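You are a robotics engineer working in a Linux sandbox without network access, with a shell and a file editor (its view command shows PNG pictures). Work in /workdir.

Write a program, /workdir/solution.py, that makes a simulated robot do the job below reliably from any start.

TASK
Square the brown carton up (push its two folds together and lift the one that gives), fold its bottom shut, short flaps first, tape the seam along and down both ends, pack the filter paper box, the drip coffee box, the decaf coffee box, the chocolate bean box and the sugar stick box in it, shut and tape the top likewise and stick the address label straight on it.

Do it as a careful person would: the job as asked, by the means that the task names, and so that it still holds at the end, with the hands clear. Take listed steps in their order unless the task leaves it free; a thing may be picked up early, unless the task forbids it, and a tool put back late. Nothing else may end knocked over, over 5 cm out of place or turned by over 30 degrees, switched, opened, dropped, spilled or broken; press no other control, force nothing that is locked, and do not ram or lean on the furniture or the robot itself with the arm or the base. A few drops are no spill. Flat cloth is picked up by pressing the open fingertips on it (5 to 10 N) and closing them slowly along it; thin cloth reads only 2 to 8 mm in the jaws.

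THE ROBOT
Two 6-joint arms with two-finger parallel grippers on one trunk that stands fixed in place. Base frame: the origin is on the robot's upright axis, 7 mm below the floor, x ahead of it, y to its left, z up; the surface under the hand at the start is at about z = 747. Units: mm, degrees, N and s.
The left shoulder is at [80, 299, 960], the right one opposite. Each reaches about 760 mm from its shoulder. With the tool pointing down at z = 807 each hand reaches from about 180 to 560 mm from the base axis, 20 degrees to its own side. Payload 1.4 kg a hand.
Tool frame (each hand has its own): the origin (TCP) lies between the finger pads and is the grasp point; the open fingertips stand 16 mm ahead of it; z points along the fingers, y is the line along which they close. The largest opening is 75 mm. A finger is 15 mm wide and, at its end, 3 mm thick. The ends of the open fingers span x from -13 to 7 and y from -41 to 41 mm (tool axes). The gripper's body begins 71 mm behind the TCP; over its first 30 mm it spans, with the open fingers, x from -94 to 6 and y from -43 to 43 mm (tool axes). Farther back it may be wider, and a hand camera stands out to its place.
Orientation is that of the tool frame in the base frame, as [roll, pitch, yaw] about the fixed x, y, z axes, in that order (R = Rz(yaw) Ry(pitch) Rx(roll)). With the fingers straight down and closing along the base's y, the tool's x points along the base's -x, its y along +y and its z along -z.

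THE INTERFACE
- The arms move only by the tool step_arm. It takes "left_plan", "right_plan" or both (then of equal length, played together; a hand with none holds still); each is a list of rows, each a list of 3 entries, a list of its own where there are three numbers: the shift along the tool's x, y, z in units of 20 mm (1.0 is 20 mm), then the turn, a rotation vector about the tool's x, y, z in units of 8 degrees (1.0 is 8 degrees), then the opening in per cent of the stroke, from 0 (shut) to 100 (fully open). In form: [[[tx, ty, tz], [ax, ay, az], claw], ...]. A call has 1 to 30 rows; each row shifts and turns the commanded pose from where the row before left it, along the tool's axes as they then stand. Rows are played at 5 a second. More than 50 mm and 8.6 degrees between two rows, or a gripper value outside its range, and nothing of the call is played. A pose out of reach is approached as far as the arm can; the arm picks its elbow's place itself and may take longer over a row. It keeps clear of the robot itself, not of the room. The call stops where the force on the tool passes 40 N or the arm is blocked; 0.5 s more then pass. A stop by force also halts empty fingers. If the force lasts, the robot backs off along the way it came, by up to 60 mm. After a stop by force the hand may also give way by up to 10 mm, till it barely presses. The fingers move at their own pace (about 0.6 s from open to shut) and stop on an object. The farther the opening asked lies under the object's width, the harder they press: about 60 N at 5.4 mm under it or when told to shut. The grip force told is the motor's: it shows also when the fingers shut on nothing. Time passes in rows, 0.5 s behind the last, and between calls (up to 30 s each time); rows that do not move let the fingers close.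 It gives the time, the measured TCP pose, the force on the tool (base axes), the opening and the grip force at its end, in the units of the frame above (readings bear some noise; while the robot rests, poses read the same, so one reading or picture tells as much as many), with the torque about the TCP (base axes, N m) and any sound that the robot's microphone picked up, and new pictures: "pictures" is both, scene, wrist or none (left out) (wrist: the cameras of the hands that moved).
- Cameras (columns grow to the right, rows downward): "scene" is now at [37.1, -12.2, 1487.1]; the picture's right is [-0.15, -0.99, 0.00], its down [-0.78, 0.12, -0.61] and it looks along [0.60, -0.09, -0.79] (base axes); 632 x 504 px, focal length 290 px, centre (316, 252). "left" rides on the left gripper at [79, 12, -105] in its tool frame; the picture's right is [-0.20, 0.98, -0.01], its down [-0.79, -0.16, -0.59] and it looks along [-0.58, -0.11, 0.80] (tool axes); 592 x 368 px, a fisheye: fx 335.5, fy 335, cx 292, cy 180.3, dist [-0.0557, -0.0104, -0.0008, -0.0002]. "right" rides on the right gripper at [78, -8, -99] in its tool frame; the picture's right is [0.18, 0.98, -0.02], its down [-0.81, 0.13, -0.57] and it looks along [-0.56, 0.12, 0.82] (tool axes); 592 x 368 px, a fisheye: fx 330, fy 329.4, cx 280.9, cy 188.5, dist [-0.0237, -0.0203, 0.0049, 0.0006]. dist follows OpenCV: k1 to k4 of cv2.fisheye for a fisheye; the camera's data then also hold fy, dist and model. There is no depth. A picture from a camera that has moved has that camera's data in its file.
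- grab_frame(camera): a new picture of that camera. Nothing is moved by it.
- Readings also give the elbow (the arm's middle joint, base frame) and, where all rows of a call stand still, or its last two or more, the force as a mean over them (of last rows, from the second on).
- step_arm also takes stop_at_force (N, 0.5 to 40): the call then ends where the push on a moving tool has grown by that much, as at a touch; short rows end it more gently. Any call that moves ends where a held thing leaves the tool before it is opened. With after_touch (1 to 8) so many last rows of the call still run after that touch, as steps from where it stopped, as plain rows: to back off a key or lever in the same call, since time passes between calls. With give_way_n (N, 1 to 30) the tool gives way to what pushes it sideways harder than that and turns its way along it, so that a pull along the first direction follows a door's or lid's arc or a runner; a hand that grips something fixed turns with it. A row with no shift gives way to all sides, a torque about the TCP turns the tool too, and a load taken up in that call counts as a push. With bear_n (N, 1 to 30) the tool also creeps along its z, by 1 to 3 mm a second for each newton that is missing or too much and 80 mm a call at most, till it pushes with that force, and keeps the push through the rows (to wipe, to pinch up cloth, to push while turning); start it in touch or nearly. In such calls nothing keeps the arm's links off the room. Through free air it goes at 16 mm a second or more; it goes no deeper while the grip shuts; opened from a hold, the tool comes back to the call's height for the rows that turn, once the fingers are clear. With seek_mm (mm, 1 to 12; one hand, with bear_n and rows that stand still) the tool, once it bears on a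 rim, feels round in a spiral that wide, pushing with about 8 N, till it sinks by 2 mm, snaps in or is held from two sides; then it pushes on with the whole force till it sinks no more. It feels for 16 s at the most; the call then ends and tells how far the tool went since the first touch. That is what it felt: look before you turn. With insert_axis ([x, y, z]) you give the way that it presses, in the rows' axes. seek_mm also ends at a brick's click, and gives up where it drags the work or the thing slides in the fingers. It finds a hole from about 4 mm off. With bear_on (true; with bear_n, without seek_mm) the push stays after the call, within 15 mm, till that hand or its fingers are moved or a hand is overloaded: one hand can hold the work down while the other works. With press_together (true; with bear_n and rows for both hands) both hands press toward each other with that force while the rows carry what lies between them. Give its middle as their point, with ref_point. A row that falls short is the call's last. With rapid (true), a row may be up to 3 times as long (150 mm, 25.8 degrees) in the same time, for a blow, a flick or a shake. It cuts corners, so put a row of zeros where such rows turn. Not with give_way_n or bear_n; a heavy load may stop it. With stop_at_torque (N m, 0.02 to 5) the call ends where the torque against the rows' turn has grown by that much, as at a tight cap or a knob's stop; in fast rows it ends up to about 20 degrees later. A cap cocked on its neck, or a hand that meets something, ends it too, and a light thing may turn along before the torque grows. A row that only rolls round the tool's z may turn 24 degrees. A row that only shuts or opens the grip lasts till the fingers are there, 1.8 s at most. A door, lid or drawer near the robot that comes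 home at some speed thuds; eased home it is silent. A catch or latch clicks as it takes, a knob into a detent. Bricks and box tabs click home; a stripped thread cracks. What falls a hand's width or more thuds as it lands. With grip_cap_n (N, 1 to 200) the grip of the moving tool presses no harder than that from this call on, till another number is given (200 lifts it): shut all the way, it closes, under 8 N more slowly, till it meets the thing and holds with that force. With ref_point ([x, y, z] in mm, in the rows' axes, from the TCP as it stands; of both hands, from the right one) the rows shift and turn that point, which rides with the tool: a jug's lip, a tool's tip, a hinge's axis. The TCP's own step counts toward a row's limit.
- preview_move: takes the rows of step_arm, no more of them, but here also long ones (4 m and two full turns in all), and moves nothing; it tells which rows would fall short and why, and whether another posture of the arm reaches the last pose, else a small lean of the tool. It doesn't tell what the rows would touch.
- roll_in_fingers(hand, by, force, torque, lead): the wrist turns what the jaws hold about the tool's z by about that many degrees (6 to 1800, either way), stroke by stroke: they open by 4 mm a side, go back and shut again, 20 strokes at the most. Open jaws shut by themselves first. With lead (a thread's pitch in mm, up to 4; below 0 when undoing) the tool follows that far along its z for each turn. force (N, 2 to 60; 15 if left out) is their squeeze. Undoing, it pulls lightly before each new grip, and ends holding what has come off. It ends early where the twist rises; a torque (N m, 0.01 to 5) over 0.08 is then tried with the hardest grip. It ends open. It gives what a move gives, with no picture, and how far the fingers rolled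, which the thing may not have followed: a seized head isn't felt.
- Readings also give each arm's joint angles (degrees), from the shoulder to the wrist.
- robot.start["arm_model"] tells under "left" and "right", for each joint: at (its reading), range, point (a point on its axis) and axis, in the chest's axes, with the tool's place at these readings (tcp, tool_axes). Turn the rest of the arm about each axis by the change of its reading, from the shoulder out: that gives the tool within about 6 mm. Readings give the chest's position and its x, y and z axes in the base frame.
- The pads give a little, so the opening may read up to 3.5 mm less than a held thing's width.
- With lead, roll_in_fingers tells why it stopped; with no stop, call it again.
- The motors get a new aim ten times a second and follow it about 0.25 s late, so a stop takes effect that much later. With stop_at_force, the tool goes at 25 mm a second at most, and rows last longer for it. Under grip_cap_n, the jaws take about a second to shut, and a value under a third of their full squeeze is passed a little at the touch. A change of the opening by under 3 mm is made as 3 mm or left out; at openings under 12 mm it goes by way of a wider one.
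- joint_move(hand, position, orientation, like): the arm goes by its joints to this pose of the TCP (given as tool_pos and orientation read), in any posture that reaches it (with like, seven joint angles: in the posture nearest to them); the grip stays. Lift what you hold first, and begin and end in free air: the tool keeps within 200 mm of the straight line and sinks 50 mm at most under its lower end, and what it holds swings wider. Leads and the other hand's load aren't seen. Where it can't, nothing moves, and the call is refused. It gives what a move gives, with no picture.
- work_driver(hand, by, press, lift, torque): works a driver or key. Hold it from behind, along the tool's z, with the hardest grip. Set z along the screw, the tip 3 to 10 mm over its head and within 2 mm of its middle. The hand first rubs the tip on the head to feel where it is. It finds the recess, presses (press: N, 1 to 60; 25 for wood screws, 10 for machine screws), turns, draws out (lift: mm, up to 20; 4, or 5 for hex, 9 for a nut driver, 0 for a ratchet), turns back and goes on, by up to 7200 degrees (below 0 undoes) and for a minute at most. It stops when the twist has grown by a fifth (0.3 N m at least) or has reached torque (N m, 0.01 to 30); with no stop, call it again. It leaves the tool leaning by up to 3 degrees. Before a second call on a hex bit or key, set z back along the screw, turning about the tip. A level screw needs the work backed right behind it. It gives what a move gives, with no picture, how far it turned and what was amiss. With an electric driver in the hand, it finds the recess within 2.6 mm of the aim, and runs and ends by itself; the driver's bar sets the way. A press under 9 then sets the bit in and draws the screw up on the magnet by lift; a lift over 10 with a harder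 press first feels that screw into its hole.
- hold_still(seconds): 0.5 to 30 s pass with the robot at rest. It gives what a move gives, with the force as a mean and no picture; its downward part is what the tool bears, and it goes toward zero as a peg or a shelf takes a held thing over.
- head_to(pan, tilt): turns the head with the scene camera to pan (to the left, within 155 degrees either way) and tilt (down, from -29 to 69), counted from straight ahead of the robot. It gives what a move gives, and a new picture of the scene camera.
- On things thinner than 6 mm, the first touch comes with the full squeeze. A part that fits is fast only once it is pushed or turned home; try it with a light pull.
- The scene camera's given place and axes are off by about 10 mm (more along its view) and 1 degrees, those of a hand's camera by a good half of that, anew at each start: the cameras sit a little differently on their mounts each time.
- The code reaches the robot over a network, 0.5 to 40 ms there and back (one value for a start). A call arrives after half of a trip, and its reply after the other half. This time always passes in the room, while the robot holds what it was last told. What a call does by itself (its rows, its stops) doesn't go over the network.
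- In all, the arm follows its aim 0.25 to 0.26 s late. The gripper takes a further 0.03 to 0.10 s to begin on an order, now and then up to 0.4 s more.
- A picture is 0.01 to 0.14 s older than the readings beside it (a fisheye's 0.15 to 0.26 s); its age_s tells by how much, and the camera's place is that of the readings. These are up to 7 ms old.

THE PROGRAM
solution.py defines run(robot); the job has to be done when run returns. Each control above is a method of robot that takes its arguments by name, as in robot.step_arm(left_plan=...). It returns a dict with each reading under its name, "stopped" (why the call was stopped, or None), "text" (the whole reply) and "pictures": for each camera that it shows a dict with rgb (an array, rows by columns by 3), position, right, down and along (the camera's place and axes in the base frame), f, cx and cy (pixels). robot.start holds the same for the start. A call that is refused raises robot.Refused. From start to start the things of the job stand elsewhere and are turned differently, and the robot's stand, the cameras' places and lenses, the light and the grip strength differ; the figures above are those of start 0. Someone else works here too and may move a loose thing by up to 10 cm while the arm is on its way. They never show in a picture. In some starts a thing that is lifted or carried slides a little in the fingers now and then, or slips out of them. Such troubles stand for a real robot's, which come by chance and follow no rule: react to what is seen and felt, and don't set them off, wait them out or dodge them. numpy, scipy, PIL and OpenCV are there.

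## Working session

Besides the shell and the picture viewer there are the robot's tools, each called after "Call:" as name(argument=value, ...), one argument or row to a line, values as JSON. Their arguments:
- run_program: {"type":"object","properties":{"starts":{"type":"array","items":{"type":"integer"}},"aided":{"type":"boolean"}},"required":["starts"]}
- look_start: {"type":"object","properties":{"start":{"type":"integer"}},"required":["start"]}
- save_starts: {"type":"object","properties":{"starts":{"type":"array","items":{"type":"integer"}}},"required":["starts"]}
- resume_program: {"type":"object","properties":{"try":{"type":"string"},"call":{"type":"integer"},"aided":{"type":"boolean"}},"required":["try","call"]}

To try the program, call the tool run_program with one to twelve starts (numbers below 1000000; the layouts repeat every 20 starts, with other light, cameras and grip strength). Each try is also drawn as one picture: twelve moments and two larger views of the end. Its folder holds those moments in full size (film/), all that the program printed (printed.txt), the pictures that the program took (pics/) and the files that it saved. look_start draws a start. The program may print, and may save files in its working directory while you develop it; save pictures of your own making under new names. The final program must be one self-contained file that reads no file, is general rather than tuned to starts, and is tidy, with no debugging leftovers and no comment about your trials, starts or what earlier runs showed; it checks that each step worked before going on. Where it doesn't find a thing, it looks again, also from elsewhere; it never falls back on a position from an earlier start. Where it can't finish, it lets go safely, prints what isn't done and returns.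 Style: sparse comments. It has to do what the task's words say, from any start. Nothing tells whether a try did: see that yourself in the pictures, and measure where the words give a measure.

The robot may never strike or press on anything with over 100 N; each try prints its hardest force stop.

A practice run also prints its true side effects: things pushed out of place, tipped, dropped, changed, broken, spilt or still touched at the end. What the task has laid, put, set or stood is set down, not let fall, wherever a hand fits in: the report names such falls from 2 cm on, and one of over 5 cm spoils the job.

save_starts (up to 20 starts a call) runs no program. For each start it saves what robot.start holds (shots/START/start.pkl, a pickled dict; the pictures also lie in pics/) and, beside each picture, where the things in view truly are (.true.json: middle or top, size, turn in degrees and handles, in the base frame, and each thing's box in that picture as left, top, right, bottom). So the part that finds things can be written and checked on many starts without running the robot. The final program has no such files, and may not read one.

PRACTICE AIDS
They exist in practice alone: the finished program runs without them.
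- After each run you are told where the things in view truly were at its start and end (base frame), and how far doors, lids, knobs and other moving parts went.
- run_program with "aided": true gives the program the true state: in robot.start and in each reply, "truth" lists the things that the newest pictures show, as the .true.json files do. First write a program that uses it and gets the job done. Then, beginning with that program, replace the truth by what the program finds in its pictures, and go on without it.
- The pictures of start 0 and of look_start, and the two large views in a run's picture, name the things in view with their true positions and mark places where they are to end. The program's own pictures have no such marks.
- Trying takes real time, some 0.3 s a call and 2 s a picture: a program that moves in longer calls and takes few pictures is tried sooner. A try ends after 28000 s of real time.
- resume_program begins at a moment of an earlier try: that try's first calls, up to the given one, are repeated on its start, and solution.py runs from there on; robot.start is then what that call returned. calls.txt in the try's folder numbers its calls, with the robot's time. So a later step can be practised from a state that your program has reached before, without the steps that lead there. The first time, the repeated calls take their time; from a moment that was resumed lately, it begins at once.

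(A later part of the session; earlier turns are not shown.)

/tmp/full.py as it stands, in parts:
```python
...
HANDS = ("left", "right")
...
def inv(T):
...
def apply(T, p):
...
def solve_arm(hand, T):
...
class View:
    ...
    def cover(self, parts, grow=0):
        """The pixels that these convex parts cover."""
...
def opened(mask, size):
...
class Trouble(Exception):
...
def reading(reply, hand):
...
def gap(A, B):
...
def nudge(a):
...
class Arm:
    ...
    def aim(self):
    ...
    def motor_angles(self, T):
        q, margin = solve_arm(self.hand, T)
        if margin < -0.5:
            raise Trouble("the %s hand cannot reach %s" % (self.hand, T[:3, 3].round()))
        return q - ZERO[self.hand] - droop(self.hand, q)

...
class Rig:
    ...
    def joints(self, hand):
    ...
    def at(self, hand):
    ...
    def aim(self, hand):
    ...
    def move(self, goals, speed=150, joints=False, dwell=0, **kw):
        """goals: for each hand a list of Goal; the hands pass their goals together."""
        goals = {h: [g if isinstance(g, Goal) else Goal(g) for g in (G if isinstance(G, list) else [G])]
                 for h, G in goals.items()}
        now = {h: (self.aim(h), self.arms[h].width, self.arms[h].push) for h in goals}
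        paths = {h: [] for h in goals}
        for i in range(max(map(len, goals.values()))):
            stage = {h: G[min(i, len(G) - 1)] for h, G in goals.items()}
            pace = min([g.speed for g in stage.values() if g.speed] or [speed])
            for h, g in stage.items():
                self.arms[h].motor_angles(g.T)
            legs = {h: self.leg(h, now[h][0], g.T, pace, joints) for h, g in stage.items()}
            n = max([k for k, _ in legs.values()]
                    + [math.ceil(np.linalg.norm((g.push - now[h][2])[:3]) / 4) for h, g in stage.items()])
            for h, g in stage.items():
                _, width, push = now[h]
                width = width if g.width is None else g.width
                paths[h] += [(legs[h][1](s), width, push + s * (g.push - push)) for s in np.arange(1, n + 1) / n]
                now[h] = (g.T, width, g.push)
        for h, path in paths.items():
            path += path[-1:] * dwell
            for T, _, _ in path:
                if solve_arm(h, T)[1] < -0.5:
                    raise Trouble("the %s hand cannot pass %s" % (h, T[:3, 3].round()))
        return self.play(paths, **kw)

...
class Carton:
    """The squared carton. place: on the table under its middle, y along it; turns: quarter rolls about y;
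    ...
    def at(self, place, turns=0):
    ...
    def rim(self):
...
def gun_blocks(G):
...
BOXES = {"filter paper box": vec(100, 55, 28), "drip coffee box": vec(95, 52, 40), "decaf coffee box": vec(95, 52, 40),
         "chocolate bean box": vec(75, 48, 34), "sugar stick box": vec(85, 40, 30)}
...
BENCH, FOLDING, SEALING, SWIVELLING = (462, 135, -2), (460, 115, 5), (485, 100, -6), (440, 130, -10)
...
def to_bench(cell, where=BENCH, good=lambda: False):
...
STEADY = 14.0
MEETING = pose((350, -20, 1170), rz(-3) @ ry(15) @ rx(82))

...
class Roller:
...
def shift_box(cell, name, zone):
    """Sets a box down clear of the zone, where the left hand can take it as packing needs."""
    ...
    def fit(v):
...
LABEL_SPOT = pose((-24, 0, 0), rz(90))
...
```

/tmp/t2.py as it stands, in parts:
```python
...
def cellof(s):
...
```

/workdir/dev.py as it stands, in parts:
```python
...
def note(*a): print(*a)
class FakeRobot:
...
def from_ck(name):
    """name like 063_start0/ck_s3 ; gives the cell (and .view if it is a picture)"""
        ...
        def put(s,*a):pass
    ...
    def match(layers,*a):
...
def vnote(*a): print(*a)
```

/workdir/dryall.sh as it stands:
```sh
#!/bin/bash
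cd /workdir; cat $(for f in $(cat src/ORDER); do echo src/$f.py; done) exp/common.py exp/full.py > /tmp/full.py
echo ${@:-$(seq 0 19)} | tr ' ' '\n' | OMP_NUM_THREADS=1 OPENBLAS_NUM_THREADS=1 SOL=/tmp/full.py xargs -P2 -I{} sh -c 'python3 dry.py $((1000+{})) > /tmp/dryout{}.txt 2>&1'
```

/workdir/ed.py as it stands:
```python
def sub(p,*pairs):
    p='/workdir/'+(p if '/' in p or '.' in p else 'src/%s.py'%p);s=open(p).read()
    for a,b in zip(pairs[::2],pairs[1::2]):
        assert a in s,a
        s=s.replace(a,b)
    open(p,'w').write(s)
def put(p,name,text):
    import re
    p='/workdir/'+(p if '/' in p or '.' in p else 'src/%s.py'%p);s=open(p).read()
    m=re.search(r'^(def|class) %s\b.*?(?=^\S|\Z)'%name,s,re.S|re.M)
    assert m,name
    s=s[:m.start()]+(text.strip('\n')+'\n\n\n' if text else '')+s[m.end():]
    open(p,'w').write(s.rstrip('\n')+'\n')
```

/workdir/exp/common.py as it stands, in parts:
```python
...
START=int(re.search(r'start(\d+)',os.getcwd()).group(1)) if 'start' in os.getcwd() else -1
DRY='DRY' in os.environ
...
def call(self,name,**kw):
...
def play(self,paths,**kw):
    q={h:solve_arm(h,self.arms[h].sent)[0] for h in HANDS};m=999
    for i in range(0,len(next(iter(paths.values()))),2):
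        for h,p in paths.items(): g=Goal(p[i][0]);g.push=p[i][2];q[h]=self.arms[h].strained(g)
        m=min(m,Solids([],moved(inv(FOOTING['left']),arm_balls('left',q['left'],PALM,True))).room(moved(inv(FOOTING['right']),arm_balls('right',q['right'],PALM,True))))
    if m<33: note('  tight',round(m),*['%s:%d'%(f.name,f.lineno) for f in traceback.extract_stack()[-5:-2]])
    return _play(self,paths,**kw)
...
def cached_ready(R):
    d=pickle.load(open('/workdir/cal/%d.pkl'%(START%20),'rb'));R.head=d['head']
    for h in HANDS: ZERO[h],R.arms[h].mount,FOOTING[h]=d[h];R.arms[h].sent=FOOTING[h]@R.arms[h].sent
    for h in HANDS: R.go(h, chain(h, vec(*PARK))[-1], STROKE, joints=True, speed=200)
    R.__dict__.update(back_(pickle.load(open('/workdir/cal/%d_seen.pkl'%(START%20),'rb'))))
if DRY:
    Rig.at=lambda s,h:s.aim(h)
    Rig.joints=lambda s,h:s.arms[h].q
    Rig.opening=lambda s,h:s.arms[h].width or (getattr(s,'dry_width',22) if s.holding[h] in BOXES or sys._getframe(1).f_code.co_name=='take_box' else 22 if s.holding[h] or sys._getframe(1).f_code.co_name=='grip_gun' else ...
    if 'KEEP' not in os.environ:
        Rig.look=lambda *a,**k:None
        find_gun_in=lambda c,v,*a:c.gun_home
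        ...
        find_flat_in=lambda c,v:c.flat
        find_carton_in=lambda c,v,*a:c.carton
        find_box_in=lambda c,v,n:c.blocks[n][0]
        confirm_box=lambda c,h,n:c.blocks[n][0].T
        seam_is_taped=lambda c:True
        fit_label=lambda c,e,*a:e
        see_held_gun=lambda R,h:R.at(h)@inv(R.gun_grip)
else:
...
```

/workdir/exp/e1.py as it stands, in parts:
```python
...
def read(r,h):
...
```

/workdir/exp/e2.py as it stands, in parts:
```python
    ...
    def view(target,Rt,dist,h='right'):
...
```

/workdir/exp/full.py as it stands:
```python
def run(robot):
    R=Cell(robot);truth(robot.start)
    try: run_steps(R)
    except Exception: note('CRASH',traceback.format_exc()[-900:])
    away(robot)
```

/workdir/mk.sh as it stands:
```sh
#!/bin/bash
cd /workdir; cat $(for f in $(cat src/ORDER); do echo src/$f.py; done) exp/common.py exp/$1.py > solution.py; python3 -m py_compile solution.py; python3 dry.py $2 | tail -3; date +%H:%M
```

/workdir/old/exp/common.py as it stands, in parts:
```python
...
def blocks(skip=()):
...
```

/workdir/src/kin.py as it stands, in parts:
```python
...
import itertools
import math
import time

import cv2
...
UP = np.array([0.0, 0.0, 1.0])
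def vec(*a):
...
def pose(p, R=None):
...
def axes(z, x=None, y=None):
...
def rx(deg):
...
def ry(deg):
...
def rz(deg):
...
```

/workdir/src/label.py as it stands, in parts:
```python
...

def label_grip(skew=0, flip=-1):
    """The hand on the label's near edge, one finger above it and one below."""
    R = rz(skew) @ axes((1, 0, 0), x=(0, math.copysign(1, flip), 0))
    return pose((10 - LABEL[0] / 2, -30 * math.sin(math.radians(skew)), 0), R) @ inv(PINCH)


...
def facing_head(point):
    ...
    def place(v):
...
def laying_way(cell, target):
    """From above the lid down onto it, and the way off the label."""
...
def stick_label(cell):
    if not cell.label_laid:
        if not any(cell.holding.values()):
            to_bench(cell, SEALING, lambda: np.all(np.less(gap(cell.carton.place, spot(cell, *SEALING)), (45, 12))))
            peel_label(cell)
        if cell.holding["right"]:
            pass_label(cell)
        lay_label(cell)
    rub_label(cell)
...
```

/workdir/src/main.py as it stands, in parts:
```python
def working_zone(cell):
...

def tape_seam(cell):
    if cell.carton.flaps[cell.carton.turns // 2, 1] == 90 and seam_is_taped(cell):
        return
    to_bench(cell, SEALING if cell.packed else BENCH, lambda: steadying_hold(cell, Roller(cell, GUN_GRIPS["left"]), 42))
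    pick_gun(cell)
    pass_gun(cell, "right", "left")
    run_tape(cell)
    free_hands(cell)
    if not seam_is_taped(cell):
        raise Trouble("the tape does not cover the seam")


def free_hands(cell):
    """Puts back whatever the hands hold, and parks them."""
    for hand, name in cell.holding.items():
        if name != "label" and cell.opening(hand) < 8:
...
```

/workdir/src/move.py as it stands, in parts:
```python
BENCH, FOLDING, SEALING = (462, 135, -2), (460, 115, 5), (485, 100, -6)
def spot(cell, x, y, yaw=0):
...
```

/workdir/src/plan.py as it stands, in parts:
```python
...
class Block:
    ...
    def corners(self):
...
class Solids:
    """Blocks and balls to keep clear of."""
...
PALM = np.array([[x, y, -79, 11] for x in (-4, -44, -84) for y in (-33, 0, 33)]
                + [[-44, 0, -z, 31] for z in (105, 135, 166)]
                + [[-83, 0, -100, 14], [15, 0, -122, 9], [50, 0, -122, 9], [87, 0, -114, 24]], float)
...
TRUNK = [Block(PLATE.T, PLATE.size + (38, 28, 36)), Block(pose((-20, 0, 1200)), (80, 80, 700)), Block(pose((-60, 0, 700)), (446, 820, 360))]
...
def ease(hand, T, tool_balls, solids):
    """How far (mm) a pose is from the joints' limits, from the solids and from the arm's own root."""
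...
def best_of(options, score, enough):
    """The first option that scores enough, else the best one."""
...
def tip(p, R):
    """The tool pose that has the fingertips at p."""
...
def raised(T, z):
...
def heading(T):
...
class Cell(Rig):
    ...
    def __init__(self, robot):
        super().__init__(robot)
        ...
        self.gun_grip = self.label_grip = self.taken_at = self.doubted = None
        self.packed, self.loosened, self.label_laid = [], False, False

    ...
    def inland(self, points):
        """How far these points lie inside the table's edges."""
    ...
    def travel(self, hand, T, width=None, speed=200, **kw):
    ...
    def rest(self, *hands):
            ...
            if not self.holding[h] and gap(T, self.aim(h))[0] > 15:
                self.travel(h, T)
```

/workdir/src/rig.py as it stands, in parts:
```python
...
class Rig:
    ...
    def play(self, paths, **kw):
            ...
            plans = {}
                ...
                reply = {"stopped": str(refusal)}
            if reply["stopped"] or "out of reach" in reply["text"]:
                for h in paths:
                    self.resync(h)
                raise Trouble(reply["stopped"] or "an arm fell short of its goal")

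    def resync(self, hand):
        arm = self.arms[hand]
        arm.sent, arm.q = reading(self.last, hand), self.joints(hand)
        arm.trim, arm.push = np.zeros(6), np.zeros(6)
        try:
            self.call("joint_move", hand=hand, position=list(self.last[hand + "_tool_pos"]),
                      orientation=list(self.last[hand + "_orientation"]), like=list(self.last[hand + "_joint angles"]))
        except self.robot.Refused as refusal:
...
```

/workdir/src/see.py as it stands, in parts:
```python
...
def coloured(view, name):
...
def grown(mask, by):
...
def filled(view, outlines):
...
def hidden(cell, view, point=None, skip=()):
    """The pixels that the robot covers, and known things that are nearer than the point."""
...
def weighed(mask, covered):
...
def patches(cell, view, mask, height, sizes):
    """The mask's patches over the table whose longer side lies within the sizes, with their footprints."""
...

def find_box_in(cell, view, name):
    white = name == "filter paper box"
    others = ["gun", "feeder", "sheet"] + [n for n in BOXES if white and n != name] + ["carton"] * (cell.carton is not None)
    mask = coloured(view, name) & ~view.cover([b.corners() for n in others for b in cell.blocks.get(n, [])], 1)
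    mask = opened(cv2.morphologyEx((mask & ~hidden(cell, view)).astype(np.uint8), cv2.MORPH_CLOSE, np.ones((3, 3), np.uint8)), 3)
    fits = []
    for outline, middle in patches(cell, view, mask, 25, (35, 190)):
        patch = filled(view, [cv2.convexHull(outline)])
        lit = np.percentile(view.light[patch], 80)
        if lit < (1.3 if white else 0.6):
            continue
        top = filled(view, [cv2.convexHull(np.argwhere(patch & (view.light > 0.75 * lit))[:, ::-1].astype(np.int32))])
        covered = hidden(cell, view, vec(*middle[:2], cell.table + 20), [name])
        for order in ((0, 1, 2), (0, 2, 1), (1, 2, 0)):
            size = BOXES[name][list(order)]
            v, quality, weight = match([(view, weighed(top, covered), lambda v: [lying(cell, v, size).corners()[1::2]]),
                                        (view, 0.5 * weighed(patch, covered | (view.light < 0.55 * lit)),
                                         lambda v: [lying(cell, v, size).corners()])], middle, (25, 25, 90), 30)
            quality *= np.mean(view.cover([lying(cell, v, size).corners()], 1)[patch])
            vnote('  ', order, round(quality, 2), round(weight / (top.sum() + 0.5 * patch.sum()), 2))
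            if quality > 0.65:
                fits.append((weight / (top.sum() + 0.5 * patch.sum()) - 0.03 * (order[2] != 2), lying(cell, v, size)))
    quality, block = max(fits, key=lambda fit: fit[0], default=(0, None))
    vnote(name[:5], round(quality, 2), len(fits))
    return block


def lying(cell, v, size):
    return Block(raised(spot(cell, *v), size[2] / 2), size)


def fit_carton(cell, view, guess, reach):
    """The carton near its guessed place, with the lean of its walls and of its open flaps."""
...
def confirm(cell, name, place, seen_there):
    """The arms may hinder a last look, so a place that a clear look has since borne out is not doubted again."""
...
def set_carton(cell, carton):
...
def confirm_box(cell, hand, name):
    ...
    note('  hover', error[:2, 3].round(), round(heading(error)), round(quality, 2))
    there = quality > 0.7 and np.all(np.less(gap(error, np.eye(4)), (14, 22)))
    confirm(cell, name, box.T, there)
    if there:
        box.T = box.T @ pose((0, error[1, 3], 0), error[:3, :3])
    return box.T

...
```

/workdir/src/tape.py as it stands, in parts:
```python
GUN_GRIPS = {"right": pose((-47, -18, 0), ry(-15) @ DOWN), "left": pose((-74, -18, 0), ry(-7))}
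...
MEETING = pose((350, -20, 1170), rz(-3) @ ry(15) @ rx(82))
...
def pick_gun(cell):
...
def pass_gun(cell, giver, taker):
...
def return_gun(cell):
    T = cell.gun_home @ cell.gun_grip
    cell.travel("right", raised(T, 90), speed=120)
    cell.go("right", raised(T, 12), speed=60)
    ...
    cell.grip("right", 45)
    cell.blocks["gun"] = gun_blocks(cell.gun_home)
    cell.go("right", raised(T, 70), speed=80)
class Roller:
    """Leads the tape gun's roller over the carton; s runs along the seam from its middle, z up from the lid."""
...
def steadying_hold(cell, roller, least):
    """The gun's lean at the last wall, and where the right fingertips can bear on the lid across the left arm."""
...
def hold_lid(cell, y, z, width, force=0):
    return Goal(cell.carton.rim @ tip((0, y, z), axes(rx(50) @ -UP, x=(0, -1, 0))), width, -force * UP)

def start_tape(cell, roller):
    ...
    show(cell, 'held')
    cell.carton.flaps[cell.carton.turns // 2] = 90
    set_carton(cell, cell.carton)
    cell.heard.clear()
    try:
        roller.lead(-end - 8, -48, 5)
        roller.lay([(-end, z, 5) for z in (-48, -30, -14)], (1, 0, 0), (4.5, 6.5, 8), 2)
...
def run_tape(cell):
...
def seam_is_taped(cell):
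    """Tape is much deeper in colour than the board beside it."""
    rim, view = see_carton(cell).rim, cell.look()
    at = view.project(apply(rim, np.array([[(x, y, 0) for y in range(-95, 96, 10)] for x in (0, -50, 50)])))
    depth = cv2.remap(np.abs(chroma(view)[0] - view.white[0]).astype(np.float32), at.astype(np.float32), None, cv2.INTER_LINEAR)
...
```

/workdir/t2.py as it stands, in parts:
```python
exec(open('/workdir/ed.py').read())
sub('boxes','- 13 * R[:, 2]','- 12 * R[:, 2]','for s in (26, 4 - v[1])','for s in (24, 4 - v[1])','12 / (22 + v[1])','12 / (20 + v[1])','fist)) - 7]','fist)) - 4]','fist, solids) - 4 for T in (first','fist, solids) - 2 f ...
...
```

```bash
cd /workdir && head -14 src/kin.py && python3 - <<'E'
exec(open('/workdir/ed.py').read())
sub('tape','tip((0, y, z), axes(rx(50) @ -UP, x=(0, -1, 0)))','tip((0, y, z), rz(-11) @ ry(-2) @ axes(rx(50) @ -UP, x=(0, -1, 0)))',
'''    T = cell.gun_home @ cell.gun_grip
''','''    home = best_of([cell.gun_home @ pose((x, 0, 0)) for x in (0, 10, 20, 30)],
                   lambda G: ease("right", G @ cell.gun_grip, PALM, Solids(TRUNK)), 12)
    T = home @ cell.gun_grip
''','''gun_blocks(cell.gun_home)''','gun_blocks(home)','range(-95, 96, 10)','range(-96, 97, 6)','> 0.85','> 0.95')
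sub('rig','''            if reply["stopped"] or "out of reach" in reply["text"]:
                for h in paths:
                    self.resync(h)
                raise Trouble(reply["stopped"] or "an arm fell short of its goal")

    def resync(self, hand):
        arm = self.arms[hand]
        arm.sent, arm.q = reading(self.last, hand), self.joints(hand)
        arm.trim, arm.push = np.zeros(6), np.zeros(6)
        try:''','''            if reply["stopped"] or "out of reach" in reply["text"]:
                for h in paths:
                    self.resync(h)
                if reply["stopped"] or max(map(float, re.findall(r"short by ([\\d.]+) mm", reply["text"])), default=99) > 10:
                    for h in paths:
                        self.arms[h].q, self.arms[h].trim, self.arms[h].push = self.joints(h), np.zeros(6), np.zeros(6)
                    raise Trouble(reply["stopped"] or "an arm fell short of its goal")

    def resync(self, hand):
        """Makes the robot's commanded pose known again."""
        self.arms[hand].sent = reading(self.last, hand)
        try:''')
sub('kin','import math\n','import math\nimport re\n')
sub('plan','''                self.travel(h, T)
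''','''                self.travel(h, T)
                if gap(self.at(h), T)[0] > 9:
                    note('  RESYNC', h, gap(self.at(h), T))
                    self.resync(h)
''')
put('see','find_box_in','''def find_box_in(cell, view, name):
    white, known = name == "filter paper box", cell.blocks.get(name, [])
    others = ["gun", "feeder", "sheet"] + [n for n in BOXES if white and n != name] + ["carton"] * (cell.carton is not None)
    mask = coloured(view, name) & ~view.cover([b.corners() for n in others for b in cell.blocks.get(n, [])], 1)
    mask = opened(cv2.morphologyEx((mask & ~hidden(cell, view)).astype(np.uint8), cv2.MORPH_CLOSE, np.ones((3, 3), np.uint8)), 3)
    fits = []
    for outline, middle in patches(cell, view, mask, 25, (35, 190)):
        patch = filled(view, [cv2.convexHull(outline)])
        lit = np.percentile(view.light[patch], 80)
        if lit < (1.3 if white else 0.6):
            continue
        top = filled(view, [cv2.convexHull(np.argwhere(patch & (view.light > 0.75 * lit))[:, ::-1].astype(np.int32))])
        covered = hidden(cell, view, vec(*middle[:2], cell.table + 20), [name])
        for block in known:
            expected = view.cover([block.corners()])
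            shown = expected & ~grown(covered, 1)
            if shown.sum() < 0.85 * expected.sum() and np.sum(shown & patch) > 0.72 * np.sum(shown | patch):
                return block
        for order in ((0, 1, 2), (0, 2, 1), (1, 2, 0)):
            size = BOXES[name][list(order)]
            v, quality, weight = match([(view, weighed(top, covered), lambda v: [lying(cell, v, size).corners()[1::2]]),
                                        (view, 0.5 * weighed(patch, covered | (view.light < 0.55 * lit)),
                                         lambda v: [lying(cell, v, size).corners()])], middle, (25, 25, 90), 30)
            fitted = view.cover([lying(cell, v, size).corners()], 1)
            vnote('  ', order, round(quality, 2), round(weight / (top.sum() + 0.5 * patch.sum()), 2))
            if quality * np.mean(fitted[patch]) > 0.65:
                doubt = (order[2] != 2) * (0.03 + 0.3 * np.mean(covered[fitted]))
                fits.append((weight / (top.sum() + 0.5 * patch.sum()) - doubt, lying(cell, v, size)))
    quality, block = max(fits, key=lambda fit: fit[0], default=(0, None))
    vnote(name[:5], round(quality, 2), len(fits))
    return block
''')
sub('see','''    there = quality > 0.7 and np.all(np.less(gap(error, np.eye(4)), (14, 22)))
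    confirm(cell, name, box.T, there)
    if there:
        box.T = box.T @ pose((0, error[1, 3], 0), error[:3, :3])
    return box.T''','''    there, place = quality > 0.7 and np.all(np.less(gap(error, np.eye(4)), (18, 22))), box.T
    if quality > 0.7:
        box.T = place @ pose(error[:3, 3] * (not there, 1, 0), error[:3, :3])
    confirm(cell, name, place, there)
    return box.T''')
E
cat > /tmp/a5.py <<'E'
exec(open('/workdir/dev.py').read())
c=from_ck('078_start5/ck_v462');n='filter paper box';k=c.blocks[n][0]
b=find_box_in(c,c.view,n);print(b is k,b.size,b.T[:2,3],k.T[:2,3])
del c.blocks[n];b=find_box_in(c,c.view,n);print(b.size,b.T[:2,3],heading(b.T),heading(k.T))
c=from_ck('078_start5/ck_v177');c.blocks[n]=[k]
take_box=lambda *a:1/0
zone=working_zone(c)
S=search
def search(*a,**k):
    r=S(*a,**k);print('s',round(r[0]),r[1].round());return r
print({m[:5]:(c.blocks[m][0].T[:2,3].round(),round(heading(c.blocks[m][0].T))) for m in BOXES})
print(shift_box(c,n,zone),[round(c.inland(vec(400,y))) for y in (400,500)])
E
python3 /tmp/a5.py 2>&1 | tail -20; grep -h 'hover \[' runs/078_start*/log.txt | grep -v gun | sed -E 's/ +/ /g; s/ hover //; s/\[ /[/; s/\.([] ])/\1/g' | awk '{print substr($1,2)}' | sort -n | tr '\n' ' '
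```

```text
import copy
import itertools
import math
import time

import cv2
import numpy as np
from scipy.linalg import block_diag
from scipy.optimize import least_squares, minimize
from scipy.spatial import ConvexHull
from scipy.spatial.distance import cdist
from scipy.spatial.transform import Rotation

HANDS = ("left", "right")
True [100.  55.  28.] [689.  245.6] [689.  245.6]
   (0, 1, 2) 0.63 0.67
   (0, 2, 1) 0.72 0.56
   (1, 2, 0) -1.0 -0.12
filte 0.34 1
[100.  28.  55.] [672.6 232.6] 54.25044352804816 48.18595998157946
{'filte': (array([689., 246.]), 48), 'drip ': (array([437., 375.]), 1), 'decaf': (array([587., 379.]), -25), 'choco': (array([343., 371.]), -90), 'sugar': (array([406., 454.]), -6)}
s 7 [ 39.  -9.  13.  -8. -10. -10.  16.]
s 23 [-19.  48.  -0.  -5.]
s -5 [-21.  48.  -0.  -1.  -0.   6. 489. 460.  83.]
s -163 [-26.  48.  -0.  -0.]
False [97, 10]
-72 -41 -26 -24 -24 -22 -19 -15 -14 -11 -7 -4 -4 -4 -4 -3 -3 -3 -3 -3 -3 -3 -2 -2 -2 -2 -2 -2 -2 -2 -2 -2 -2 -2 -2 -1 -1 -1 -1 -1 -1 -1 -0 -0 -0 -0 -0 -0 -0 -0 -0 -0 -0 -0 0 0 0 0 0 0 0 0 0 0 0 1 1 1 1 1 1 1 1 1 1 1 1 1 1 1 1 1 1 2 2 2 3 3 3 3 3 3 4 6 6 7 8 8 8 8 9 9 10 10 12 14 29 55 
```

```bash
cd /workdir && for s in 3 18 19 8; do echo -n "$s: "; ./lg 078 $s 1 7 | grep -E -A2 'hover \[(-(1[1-9]|[2-9][0-9])|[2-9][0-9])' | grep -v '^--' | cut -c1-48 | tr '\n' '|'; echo; done; python3 vw.py 078_start18 | tr ' ' '\n' | grep l | tr '\n' ' '
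```

```text
3:  hover [-11 0] 0 0.95| sugar [2 2 2] -2 tilt 1 |in t=1127 l[473 68 801] e[-2 -2 1] F[1 0 0] o39 |
18:  hover [55 118] -140 0.0|TROUBLE the chocolate is not where it was make_r|shift chocolate left 16 [26 -11 0 0 -1 0 390 530| hover [-24 2] -1 0.97|TROUBLE the decaf is not where it was pack_boxes|carton@512 3 [467 131] -3 off [0 0] -1 shear 0 [| hover [-26 2] -1 0.95| decaf [2 0 4] -2 tilt 2 |in t=1003 l[481 61 772] e[0 -3 4] F[0 0 0] o51 C|
19:  hover [-19 -59] 2 0.91|TROUBLE the filter is not where it was make_room|shift filter left 9 [-9 8 0 1 -1 0 424 494 4]|
8: 
65l 76l 90l 106l 122l 316l 397l 451l 473l 509l 518l 539l 561l 698l 778l 
```

```bash
cd /workdir && python3 - <<'E'
exec(open('/workdir/ed.py').read())
sub('see','''    there, place = quality > 0.7 and np.all(np.less(gap(error, np.eye(4)), (18, 22))), box.T
    if quality > 0.7:
        box.T = place @ pose(error[:3, 3] * (not there, 1, 0), error[:3, :3])
    confirm(cell, name, place, there)
''','''    there = quality > 0.7 and np.all(np.abs((*error[:2, 3], heading(error))) < (27, 14, 22))
    confirm(cell, name, box.T, there)
    if there:
        box.T = box.T @ pose((0, error[1, 3], 0), error[:3, :3])
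''')
sub('exp/common.py','''        find_carton_in=lambda c,v,*a:c.carton
''','''        DICE=np.random.default_rng(START);J=float(START>=2000)
        def find_carton_in(c,v,*a):
            if not hasattr(c.carton,'seen'):
                c.carton.place=c.carton.place@pose((*J*DICE.uniform(-6,6,2),0),rz(J*DICE.uniform(-3.5,3.5)));c.carton.seen=1
            return c.carton
''','''see_held_gun=lambda R,h:R.at(h)@inv(R.gun_grip)''','''see_held_gun=lambda R,h:R.at(h)@inv(pose(GUN_GRIPS[h][:3,3])@nudge(J*DICE.uniform(-1,1,6)*(9,4,3,3,2,4))@pose(-GUN_GRIPS[h][:3,3])@GUN_GRIPS[h])''',
'''fit_label=lambda c,e,*a:e''','''fit_label=lambda c,e,p,s:e@pose(p+J*vec(*DICE.uniform(-4,4,2),0),rz(J*DICE.uniform(-6,6)))@pose(-p)''',
'''START%20),'rb'))))
if DRY:''','''START%20),'rb'))))
    if DRY and START>=2000:
        dz=DICE.uniform(727,756)-R.table;R.table+=dz;note('table',round(R.table))
        for k in ('flat','gun_home','label'): setattr(R,k,raised(getattr(R,k),dz))
        for k,g in R.blocks.items():
            for b in g*(k!='trunk'): b.T=raised(b.T,dz)
if DRY:''',
'''    if m<33: note(''','''    j=min(solve_arm(h,T)[1] for h,p in paths.items() for T,_,_ in p)
    if j<3: note('  edge',round(j,1),*[f.name for f in traceback.extract_stack()[-5:-2]])
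    if m<33: note(''')
E
./dryall.sh $(seq 1000 1019); cat > dsum <<'E'
#!/bin/bash
for n in "$@"; do f=/tmp/dry_start$n/log.txt; echo -n "$n $(grep -h ^table $f | cut -c7-): "; grep -E 'TROUBLE|edge|tight|GAVE|END' $f | sed -E 's/:[0-9]+//g; s/ +/ /g; s/STEP 11 //; s/ call.*//' | uniq | cut -c1-110 | tr '\n' '|'; grep -B3 Error /tmp/dryout$((n-1000)).txt; echo; done
E
chmod +x dsum; ./dsum $(seq 2000 2019)
```

```text
Still running in the background as job /tmp/bash_jobs.1000/b06b3a6d9bca (pid 19094).
```

```bash
cat /tmp/bash_jobs.1000/b06b3a6d9bca/std*
```

```text
2000 744:  edge 2.3 <genexpr> shift_box travel| edge 2.9 <genexpr> shift_box go| edge 2.3 shift_box let_go go| edge 3.0 persist pack_boxes pack_box| edge 2.0 pack_boxes pack_box travel|END|
2001 739: TROUBLE the left hand cannot reach [466. 137. 915.] stick_label lay_label go move|GAVE UP|
2002 753:  edge 0.6 free_hands pass_gun go| edge 2.0 pack_boxes pack_box travel| edge 1.0 stick_label lay_label go| edge 2.2 lay_label rest travel|END|
2003 736:  edge 0.8 <genexpr> fetch_box travel| edge 0.8 clear_boxes <genexpr> fetch_box| edge 1.9 <genexpr> fetch_box travel| edge 0.9 clear_boxes <genexpr> fetch_box| edge 3.0 tape_seam pass_gun travel| edge 2.0 pack_boxes pack_box travel| edge 3.0 tape_seam pass_gun travel| tight 33 persist tape_seam run_tape|TROUBLE the left hand cannot reach [464. 186. 856.] stick_label lay_label go move|GAVE UP|
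2004 746:  edge 2.3 square_up span_after together| edge 3.0 square_carton square_up together| edge 2.0 pack_boxes pack_box travel| edge 2.5 pack_boxes pack_box travel| tight 33 persist tape_seam run_tape| tight 31 tape_seam run_tape lead| edge 0.0 persist stick_label peel_label| edge 0.7 pass_label show_label travel|END|
2005 748:  edge 0.9 <genexpr> fetch_box travel| edge 1.0 clear_boxes <genexpr> fetch_box| edge 2.0 pack_box shift_box travel| edge 2.0 pack_boxes pack_box travel|END|
2006 752:  edge 1.4 tape_seam pass_gun travel| edge 2.0 pack_boxes pack_box travel| edge 1.4 tape_seam pass_gun travel|END|
2007 749:  edge 2.1 <genexpr> fetch_box travel| edge 1.0 clear_boxes <genexpr> fetch_box| edge 1.9 square_up span_after together| edge 2.5 square_carton square_up together| edge 2.0 pack_boxes pack_box travel| tight 30 tape_seam run_tape lead|TROUBLE the left hand cannot reach [ 284. 47. 1155.] tape_seam free_hands pass_gun go|TROUBLE the left arm finds no free way free_hands rest travel route|GAVE UP|
2008 753:  edge 0.8 <genexpr> fetch_box travel| edge 0.7 clear_boxes <genexpr> fetch_box| edge 2.0 <genexpr> shift_box travel| edge 0.8 <genexpr> fetch_box travel| edge 1.1 clear_boxes <genexpr> fetch_box| edge 1.1 shift_box take_box travel| edge 1.5 <genexpr> shift_box take_box| edge 1.1 shift_box take_box go| edge 2.6 <genexpr> shift_box travel| edge 0.8 <genexpr> fetch_box travel| edge 1.0 clear_boxes <genexpr> fetch_box| edge 2.7 pack_boxes pack_box travel| edge 2.0 pack_box shift_box travel|END|
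2009 733:  edge 2.0 pack_boxes pack_box travel| tight 32 persist tape_seam run_tape| tight 27 tape_seam run_tape lead| edge 2.1 free_hands pass_gun go|END|
2010 734:  edge 1.2 free_hands pass_gun go| tight 30 persist tape_seam run_tape| tight 31 tape_seam run_tape lead| edge 2.8 tape_seam run_tape lead|END|
2011 749:  tight 26 pack_box shove_box go| tight 21 pack_boxes pack_box shove_box|END|
2012 734:  edge 2.0 pack_boxes pack_box travel| tight 29 persist tape_seam run_tape| tight 32 tape_seam run_tape lead|END|
2013 735:  edge 2.0 pack_boxes pack_box travel|TROUBLE the left hand cannot reach [465. 129. 911.] stick_label lay_label go move|GAVE UP|
2014 754:  edge 0.8 <genexpr> fetch_box travel| edge 1.1 clear_boxes <genexpr> fetch_box| edge 2.0 pack_boxes pack_box travel| edge 2.0 shift_box take_box travel| edge 3.0 shift_box take_box go| edge 2.0 pack_box shift_box travel| tight 32 persist tape_seam run_tape| edge 1.4 stick_label lay_label go| edge 2.0 persist stick_label lay_label|TROUBLE the left hand cannot reach [470. 189. 874.] stick_label lay_label go move|GAVE UP|
2015 742:  edge 1.1 <genexpr> fetch_box travel| edge 1.5 clear_boxes <genexpr> fetch_box| edge 2.0 <genexpr> shift_box travel| edge 1.3 <genexpr> fetch_box travel| edge 0.7 clear_boxes <genexpr> fetch_box| edge 2.0 pack_boxes pack_box travel| tight 32 pack_boxes pack_box shove_box| edge 2.8 pack_box take_box travel| edge 3.0 pack_boxes pack_box take_box| edge 2.8 pack_box take_box go| edge 2.0 pack_boxes pack_box travel| tight 33 tape_seam run_tape lead| edge -0.3 stick_label lay_label go| edge 0.3 persist stick_label lay_label|TROUBLE the left hand cannot reach [468. 191. 862.] stick_label lay_label go move|GAVE UP|
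2016 755:  edge 1.1 <genexpr> fetch_box travel| edge 0.8 clear_boxes <genexpr> fetch_box| edge 1.9 shift_box take_box travel| edge 2.3 <genexpr> shift_box take_box| edge 1.9 shift_box take_box go| edge 1.9 <genexpr> shift_box travel|TROUBLE the left hand cannot reach [ 267. 50. 1158.] tape_seam free_hands pass_gun go|TROUBLE the left arm finds no free way free_hands rest travel route|GAVE UP|
2017 754:  tight 29 persist tape_seam run_tape| tight 31 tape_seam run_tape lead|END|
2018 741:  edge 2.5 pack_boxes pack_box travel| edge 2.8 pack_boxes pack_box travel|END|
2019 731:  edge 2.0 pack_boxes pack_box travel| edge 3.0 pack_boxes pack_box travel|END|
```

```bash
cd /workdir && cat > /tmp/a6.py <<'E'
exec(open('/tmp/t2.py').read().split('for s in (0,1')[0])
c=cellof(7)
for h in HANDS:
  for z in (0,-75): q,m=solve_arm(h,MEETING@GUN_GRIPS[h]@pose((0,0,z)));print(h,q.round(),round(m))
D=np.random.default_rng(1);N=[D.uniform(-1,1,6)*(9,4,3,4,3,5) for _ in range(14)]
def worst(M):
  return min(ease(h,M@pose(GUN_GRIPS[h][:3,3])@nudge(n)@pose(-GUN_GRIPS[h][:3,3])@GUN_GRIPS[h]@pose((0,0,z)),PALM,Solids(TRUNK)) for h in HANDS for z in (0,-70) for n in N)
def M(v): return pose(v[:3],rz(v[3])@ry(v[4])@rx(v[5]))
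print(worst(MEETING))
print(search(lambda v:worst(M(v)),(320,-60,1130,-10,5,74),(380,20,1200,6,28,92),60,40,[(350,-20,1170,-3,15,82)]))
c.label_grip=label_grip()
for pl in ((485,100),(460,115),(440,90)):
  for yaw in (-10,0,10,20):
    set_carton(c,Carton(spot(c,*pl,yaw),3,[[90,90],[90,90]]))
    W=[facing_head(apply(c.carton.rim, (-80, 0, 120))) @ pose((0, 0, 0), rz(-85) @ ry(15))@c.label_grip]+laying_way(c,c.carton.rim@LABEL_SPOT)
    print(pl,yaw,[round(solve_arm('left',T)[1]) for T in W],solve_arm('left',W[-1])[0].round())
E
time python3 /tmp/a6.py
```

```text
left [ 38. -19. 141. -51.  31. -59.] 30
left [ 20. -19. 150. -78.  16. -39.] 9
right [ 24. -17. 122.   3.  41.  90.] 29
right [ 10. -25. 121.  19.  28.  81.] 26
-105.72229380346832
(np.float64(60.91940467395534), array([ 320. ,   -4.2, 1200. ,    2.9,   13.4,   81. ]))
(485, 100) -10 [23, 10, 13, 15, 3] [ -3.  69.  49.  86.  30. -26.]
(485, 100) 0 [23, 27, 27, 27, 27] [-4. 53. 79. 56. 28. -8.]
(485, 100) 10 [23, 29, 29, 28, 27] [ -4.  41. 102.  27.  28.  13.]
(485, 100) 20 [23, 35, 34, 33, 31] [ -3.  32. 120.   0.  32.  32.]
(460, 115) -10 [24, 13, 16, 18, 6] [ -5.  62.  62.  82.  31. -29.]
(460, 115) 0 [23, 27, 27, 27, 27] [ -6.  49.  86.  56.  28. -13.]
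(460, 115) 10 [23, 29, 28, 28, 27] [ -7.  38. 107.  29.  28.   7.]
(460, 115) 20 [23, 34, 33, 32, 30] [ -6.  29. 125.   3.  31.  28.]
(440, 90) -10 [23, 24, 27, 27, 17] [ -2.  55.  75.  71.  30. -24.]
(440, 90) 0 [23, 27, 27, 27, 27] [-3. 43. 97. 46. 28. -6.]
(440, 90) 10 [24, 30, 29, 29, 27] [ -3.  33. 116.  19.  29.  15.]
(440, 90) 20 [24, 36, 35, 35, 31] [ -2.  25. 132.  -7.  33.  35.]
real	0m3.355s
user	0m3.474s
sys	0m0.059s
```

```bash
cd /workdir && python3 - <<'E'
exec(open('/workdir/ed.py').read())
sub('tape','pose((350, -20, 1170), rz(-3) @ ry(15) @ rx(82))','pose((335, -12, 1190), rz(1) @ ry(14) @ rx(81))')
sub('label','def label_grip(skew=0, flip=-1):','def label_grip(skew=10, flip=-1):',
'to_bench(cell, SEALING, lambda: np.all(np.less(gap(cell.carton.place, spot(cell, *SEALING)), (45, 12))))',
'to_bench(cell, FOLDING, lambda: np.all(np.less(gap(cell.carton.place, spot(cell, *FOLDING)), (45, 14))))',
'rz(-85) @ ry(15)','rz(-90) @ ry(15)')
sub('rig','if margin < -0.5:','if margin < -3:','solve_arm(h, T)[1] < -0.5','solve_arm(h, T)[1] < -3')
E
sed -i 's/^print(search.*//; s/((485,100),(460,115),(440,90))/((490,95),)/; s/(-10,0,10,20)/(-14,-9,-3)/' /tmp/a6.py; python3 /tmp/a6.py; sed -i 's/if j<3: note/if j<0.5: note/' exp/common.py; ./dryall.sh 1001 1007 1014 1016; ./dsum 2001 2007 2014 2016; cat exp/full.py
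```

```text
left [ 42. -26. 141. -42.  39. -63.] 34
left [ 24. -33. 151. -56.  23. -50.] 21
right [ 26. -16. 116.  10.  39.  87.] 32
right [ 11. -22. 113.  29.  25.  75.] 23
51.42932871019963
(490, 95) -14 [23, 26, 26, 26, 22] [ -3.  60.  65.  67.  28. -18.]
(490, 95) -9 [23, 27, 26, 26, 26] [-4. 52. 79. 52. 27. -8.]
(490, 95) -3 [24, 28, 28, 27, 26] [-4. 45. 93. 34. 28.  4.]
2001 739: END|
2007 749:  tight 30 tape_seam run_tape lead|END|
2014 754:  tight 32 persist tape_seam run_tape|END|
2016 755:  tight 30 persist tape_seam run_tape| tight 31 tape_seam run_tape lead|END|
def run(robot):
    R=Cell(robot);truth(robot.start)
    try: run_steps(R)
    except Exception: note('CRASH',traceback.format_exc()[-900:])
    away(robot)
```

```bash
cd /workdir && grep -h '^held t' runs/078_start*/log.txt | sed -E 's/.* r\[[^]]*\] (e\[[^]]*\]).*/\1/' | tr '\n' ' '; python3 - <<'E'
exec(open('/workdir/ed.py').read())
put('main','tape_seam','''def tape_seam(cell):
    end = cell.carton.turns // 2
    if cell.carton.flaps[end, 1] < 45:
        (fold_bottom, fold_top)[end](cell)
    if not cell.taped[end]:
        to_bench(cell, (BENCH, SEALING)[end], lambda: steadying_hold(cell, Roller(cell, GUN_GRIPS["left"]), 42))
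        pick_gun(cell)
        pass_gun(cell, "right", "left")
        run_tape(cell)
        cell.taped[end] = True
        free_hands(cell)
    cell.taped[end] = seam_is_taped(cell)
    if not cell.taped[end]:
        raise Trouble("the tape does not cover the seam")
''')
sub('plan','self.packed, self.loosened, self.label_laid = [], False, False','self.packed, self.taped, self.loosened, self.label_laid = [], [False, False], False, False')
sub('tape','''    cell.carton.flaps[cell.carton.turns // 2] = 90
    set_carton(cell, cell.carton)
    cell.heard.clear()
    try:
''','''    shut = gap(cell.at("right"), cell.aim("right"))[0] < 24
    cell.carton.flaps[cell.carton.turns // 2] = (90, 90) if shut else (60, 25)
    set_carton(cell, cell.carton)
    cell.heard.clear()
    try:
        if not shut:
            raise Trouble("the long flaps do not go down under the hand")
''')
E
./mk.sh full 2; cp -r src old/src_079
```

```text
e[-4 -3 -6] e[-7 -5 -6] e[-6 2 -5] e[-3 -1 -6] e[-6 -2 -5] e[-12 -17 -23] e[-11 -2 -8] e[-7 1 -7] e[-6 0 -7] e[-7 -4 -6] e[-5 2 -6] e[-6 -2 -6] e[-8 -2 -7] e[-8 -2 -5] e[-7 -1 -6] e[-4 0 -8] e[1 -10 -7] e[-5 2 -4] e[-6 1 -5] STEP 11 END call 397
STEP 11 END call 397
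dry ok
10:43
```

Call:
run_program(
  starts=[220,222,5,6,227,10,233,234,235,16,237,19],
  aided=true,
)

```text
start 220: the program ran to its end; ended at 1810 s after 995 calls; force stops 0; side effects: mo label is still touched; picture: runs/079_start220/film.png
truly, at the start (base frame, mm): brown carton middle [436.0, 54.0, 739.0], turned -94.0 degrees; filter paper box middle [618.0, 102.0, 751.0], turned 123.0 degrees; brown carton inside top [392.0, 57.0, 816.0], turned -94.0 degrees; drip coffee box middle [556.0, 224.0, 757.0], turned -10.0 degrees; decaf coffee box middle [620.0, 367.0, 757.0], turned 90.0 degrees; chocolate bean box middle [439.0, 298.0, 754.0], turned 178.0 degrees; sugar stick box middle [324.0, 360.0, 752.0], turned 8.0 degrees; address label middle [374.0, -428.0, 812.0], turned -94.0 degrees; brown carton back bottom flap middle [338.0, -90.0, 748.0], turned to 0.0 degrees (shut 90.0, open 0.0); brown carton left bottom flap middle [354.0, 95.0, 745.0], turned to 0.0 degrees (shut 90.0, open 0.0); brown carton front bottom flap middle [348.0, 60.0, 739.0], turned to 0.0 degrees (shut 90.0, open 0.0); brown carton left wall middle [439.0, 89.0, 745.0], turned to 2.0 degrees (shut 90.0, open 0.0); brown carton back wall middle [427.0, -95.0, 748.0], turned to 178.0 degrees (shut 90.0, open 0.0); brown carton left top flap middle [523.0, 84.0, 745.0], turned to 0.0 degrees (shut 90.0, open 0.0); brown carton back top flap middle [516.0, -101.0, 748.0], turned to 0.0 degrees (shut 90.0, open 0.0); brown carton front top flap middle [525.0, 49.0, 739.0], turned to 0.0 degrees (shut 90.0, open 0.0)
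truly, at the end (base frame, mm): brown carton middle [572.0, 94.0, 789.0], turned -93.0 degrees; brown carton inside top [496.0, 97.0, 745.0], turned -93.0 degrees; address label middle [284.0, -42.0, 995.0], turned -180.0 degrees; brown carton right top flap middle [494.0, 27.0, 836.0], turned to 90.0 degrees (shut 90.0, open 0.0); brown carton right wall middle [490.0, -11.0, 789.0], turned to 92.3 degrees (shut 90.0, open 0.0); brown carton back top flap middle [457.0, 105.0, 840.0], turned to 90.3 degrees (shut 90.0, open 0.0); brown carton back wall middle [419.0, 107.0, 789.0], turned to 87.7 degrees (shut 90.0, open 0.0); brown carton front top flap middle [534.0, 96.0, 840.0], turned to 90.3 degrees (shut 90.0, open 0.0); brown carton left top flap middle [498.0, 174.0, 836.0], turned to 90.0 degrees (shut 90.0, open 0.0); slate coaster middle [440.0, 673.0, 741.0], turned 35.0 degrees; brown carton left wall middle [501.0, 212.0, 789.0], turned to 92.3 degrees (shut 90.0, open 0.0)
truly, parts that move: brown carton back bottom flap turns from 90 (shut) to 0 (open) degrees: 0 at the start, -1.4 to 90.6 on the way, 90 at the end; brown carton left bottom flap turns from 90 (shut) to 0 (open) degrees: 0 at the start, 0 to 165.2 on the way, 89.9 at the end; brown carton front bottom flap turns from 90 (shut) to 0 (open) degrees: 0 at the start, -4.8 to 90.6 on the way, 90 at the end; brown carton left wall turns from 90 (shut) to 0 (open) degrees: 2 at the start, 2 to 135 on the way, 92.3 at the end; brown carton back wall turns from 90 (shut) to 0 (open) degrees: 178 at the start, 45 to 178 on the way, 87.7 at the end; brown carton left top flap turns from 90 (shut) to 0 (open) degrees: 0 at the start, -0.3 to 111.8 on the way, 90 at the end; brown carton back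 top flap turns from 90 (shut) to 0 (open) degrees: 0 at the start, 0 to 90.3 on the way, 90.3 at the end; brown carton front top flap turns from 90 (shut) to 0 (open) degrees: 0 at the start, -0.4 to 90.3 on the way, 90.3 at the end
Trouble: the tape does not cover the seam.
Trouble: the long flaps do not fold.
Trouble: the right hand cannot reach [ 244. -155.  981.].
Trouble: the right hand cannot reach [ 244. -155.  981.].
Trouble: the right hand cannot reach [ 244. -155.  981.].
Trouble: the right hand cannot reach [ 244. -155.  981.].

start 222: the program ran to its end; ended at 2447 s after 1384 calls; force stops 0; side effects: none; picture: runs/079_start222/film.png
truly, at the start (base frame, mm): brown carton middle [474.0, 68.0, 750.0], turned -86.0 degrees; filter paper box middle [576.0, 374.0, 763.0], turned -96.0 degrees; brown carton inside top [429.0, 66.0, 827.0], turned -86.0 degrees; drip coffee box middle [399.0, 393.0, 769.0], turned 10.0 degrees; decaf coffee box middle [638.0, 207.0, 769.0], turned 67.0 degrees; chocolate bean box middle [309.0, 209.0, 766.0], turned 112.0 degrees; sugar stick box middle [455.0, 256.0, 764.0], turned 112.0 degrees; address label middle [471.0, -418.0, 824.0], turned -86.0 degrees; brown carton back bottom flap middle [394.0, -87.0, 760.0], turned to 0.0 degrees (shut 90.0, open 0.0); brown carton front bottom flap middle [385.0, 63.0, 750.0], turned to 0.0 degrees (shut 90.0, open 0.0); brown carton left bottom flap middle [387.0, 98.0, 757.0], turned to 0.0 degrees (shut 90.0, open 0.0); brown carton back wall middle [483.0, -81.0, 760.0], turned to 178.0 degrees (shut 90.0, open 0.0); brown carton left wall middle [471.0, 103.0, 757.0], turned to 2.0 degrees (shut 90.0, open 0.0); brown carton back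 top flap middle [571.0, -76.0, 760.0], turned to 0.0 degrees (shut 90.0, open 0.0); brown carton left top flap middle [556.0, 109.0, 757.0], turned to 0.0 degrees (shut 90.0, open 0.0); brown carton front top flap middle [562.0, 74.0, 750.0], turned to 0.0 degrees (shut 90.0, open 0.0)
truly, at the end (base frame, mm): brown carton middle [568.0, 96.0, 801.0], turned -92.0 degrees; address label middle [466.0, 99.0, 854.0], turned -1.0 degrees; label feeder middle [504.0, -416.0, 786.0], turned -86.0 degrees; slate coaster middle [391.0, 739.0, 753.0], turned -12.0 degrees; brown carton left wall middle [495.0, 214.0, 801.0], turned to 92.3 degrees (shut 90.0, open 0.0); brown carton left top flap middle [492.0, 176.0, 848.0], turned to 89.9 degrees (shut 90.0, open 0.0); roast sample tin middle [489.0, -756.0, 780.0], turned -86.0 degrees
truly, parts that move: brown carton back bottom flap turns from 90 (shut) to 0 (open) degrees: 0 at the start, -2.1 to 90.6 on the way, 90 at the end; brown carton front bottom flap turns from 90 (shut) to 0 (open) degrees: 0 at the start, -4.9 to 90.6 on the way, 90 at the end; brown carton left bottom flap turns from 90 (shut) to 0 (open) degrees: 0 at the start, 0 to 164.9 on the way, 90 at the end; brown carton back wall turns from 90 (shut) to 0 (open) degrees: 178 at the start, 45 to 178 on the way, 87.7 at the end; brown carton left wall turns from 90 (shut) to 0 (open) degrees: 2 at the start, 2 to 135 on the way, 92.3 at the end; brown carton back top flap turns from 90 (shut) to 0 (open) degrees: 0 at the start, 0 to 90.3 on the way, 90.3 at the end; brown carton left top flap turns from 90 (shut) to 0 (open) degrees: 0 at the start, 0 to 111.6 on the way, 89.9 at the end; brown carton front top flap turns from 90 (shut)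 to 0 (open) degrees: 0 at the start, -0.1 to 90.3 on the way, 90.2 at the end
Trouble: the long flaps do not fold.
Trouble: the long flaps do not fold.
Trouble: the tape does not cover the seam.
Trouble: the tape does not cover the seam.
Trouble: the tape does not cover the seam.

start 5: the program ran to its end; ended at 1050 s after 515 calls; force stops 1, the hardest at 40 N; side effects: none; picture: runs/079_start5/film.png
truly, at the start (base frame, mm): brown carton middle [448.0, -3.0, 739.0], turned -103.0 degrees; filter paper box middle [717.0, 216.0, 751.0], turned 69.0 degrees; brown carton inside top [405.0, 7.0, 816.0], turned -103.0 degrees; drip coffee box middle [381.0, 185.0, 757.0], turned -86.0 degrees; decaf coffee box middle [511.0, 231.0, 757.0], turned 34.0 degrees; chocolate bean box middle [672.0, 30.0, 754.0], turned 59.0 degrees; sugar stick box middle [629.0, -82.0, 752.0], turned 164.0 degrees; address label middle [453.0, -534.0, 812.0], turned -120.0 degrees; brown carton back bottom flap middle [329.0, -130.0, 748.0], turned to 0.0 degrees (shut 90.0, open 0.0); brown carton right bottom flap middle [325.0, -165.0, 742.0], turned to -0.0 degrees (shut 90.0, open 0.0); brown carton back wall middle [415.0, -149.0, 748.0], turned to 178.0 degrees (shut 90.0, open 0.0); brown carton front bottom flap middle [362.0, 16.0, 739.0], turned to 0.0 degrees (shut 90.0, open 0.0); brown carton left bottom flap middle [373.0, 50.0, 746.0], turned to 0.0 degrees (shut 90.0, open 0.0); brown carton back top flap middle [502.0, -169.0, 748.0], turned to 0.0 degrees (shut 90.0, open 0.0); brown carton left wall middle [456.0, 31.0, 746.0], turned to 2.0 degrees (shut 90.0, open 0.0); brown carton front top flap middle [535.0, -23.0, 739.0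], turned to 0.0 degrees (shut 90.0, open 0.0)
truly, at the end (base frame, mm): address label middle [453.0, -534.0, 812.0], turned -120.0 degrees; label feeder middle [481.0, -551.0, 775.0], turned -120.0 degrees; roast sample tin middle [328.0, -820.0, 768.0], turned -97.0 degrees
truly, parts that move: brown carton back bottom flap turns from 90 (shut) to 0 (open) degrees: 0 at the start, -1.3 to 90.6 on the way, 90.5 at the end; brown carton right bottom flap turns from 90 (shut) to 0 (open) degrees: -0 at the start, -0 to 169.1 on the way, 100.7 at the end; brown carton back wall turns from 90 (shut) to 0 (open) degrees: 178 at the start, 45 to 178 on the way, 87.8 at the end; brown carton front bottom flap turns from 90 (shut) to 0 (open) degrees: 0 at the start, -6.4 to 90.6 on the way, 90.6 at the end; brown carton left bottom flap turns from 90 (shut) to 0 (open) degrees: 0 at the start, 0 to 164.7 on the way, 97.8 at the end; brown carton back top flap turns from 90 (shut) to 0 (open) degrees: 0 at the start, -0.1 to 1.2 on the way, 0.1 at the end; brown carton left wall turns from 90 (shut) to 0 (open) degrees: 2 at the start, 2 to 135 on the way, 92.4 at the end; brown carton front top flap turns from 90 (shut) to 0 (open) degrees: 0 at the start, -0.5 to 2 on the way, -0.2 at the end
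Trouble: the filter paper box is not where it was.
Trouble: the filter paper box is not where it was.
Trouble: stopped in row 7 (left hand): the force on the tool passed its limit at 40 N (the readings are from after the stop); the commanded pose is now the measured one.
Trouble: the tape gun's roller has lost its way on the carton.
Trouble: stopped in row 30 (left hand): the held thing left the tool; the commanded pose is now the measured one.
Trouble: the left hand cannot get at the carton's end.
Trouble: the left hand cannot get at the carton's end.

start 6: the program ran to its end; ended at 1783 s after 942 calls; force stops 0; side effects: none; picture: runs/079_start6/film.png
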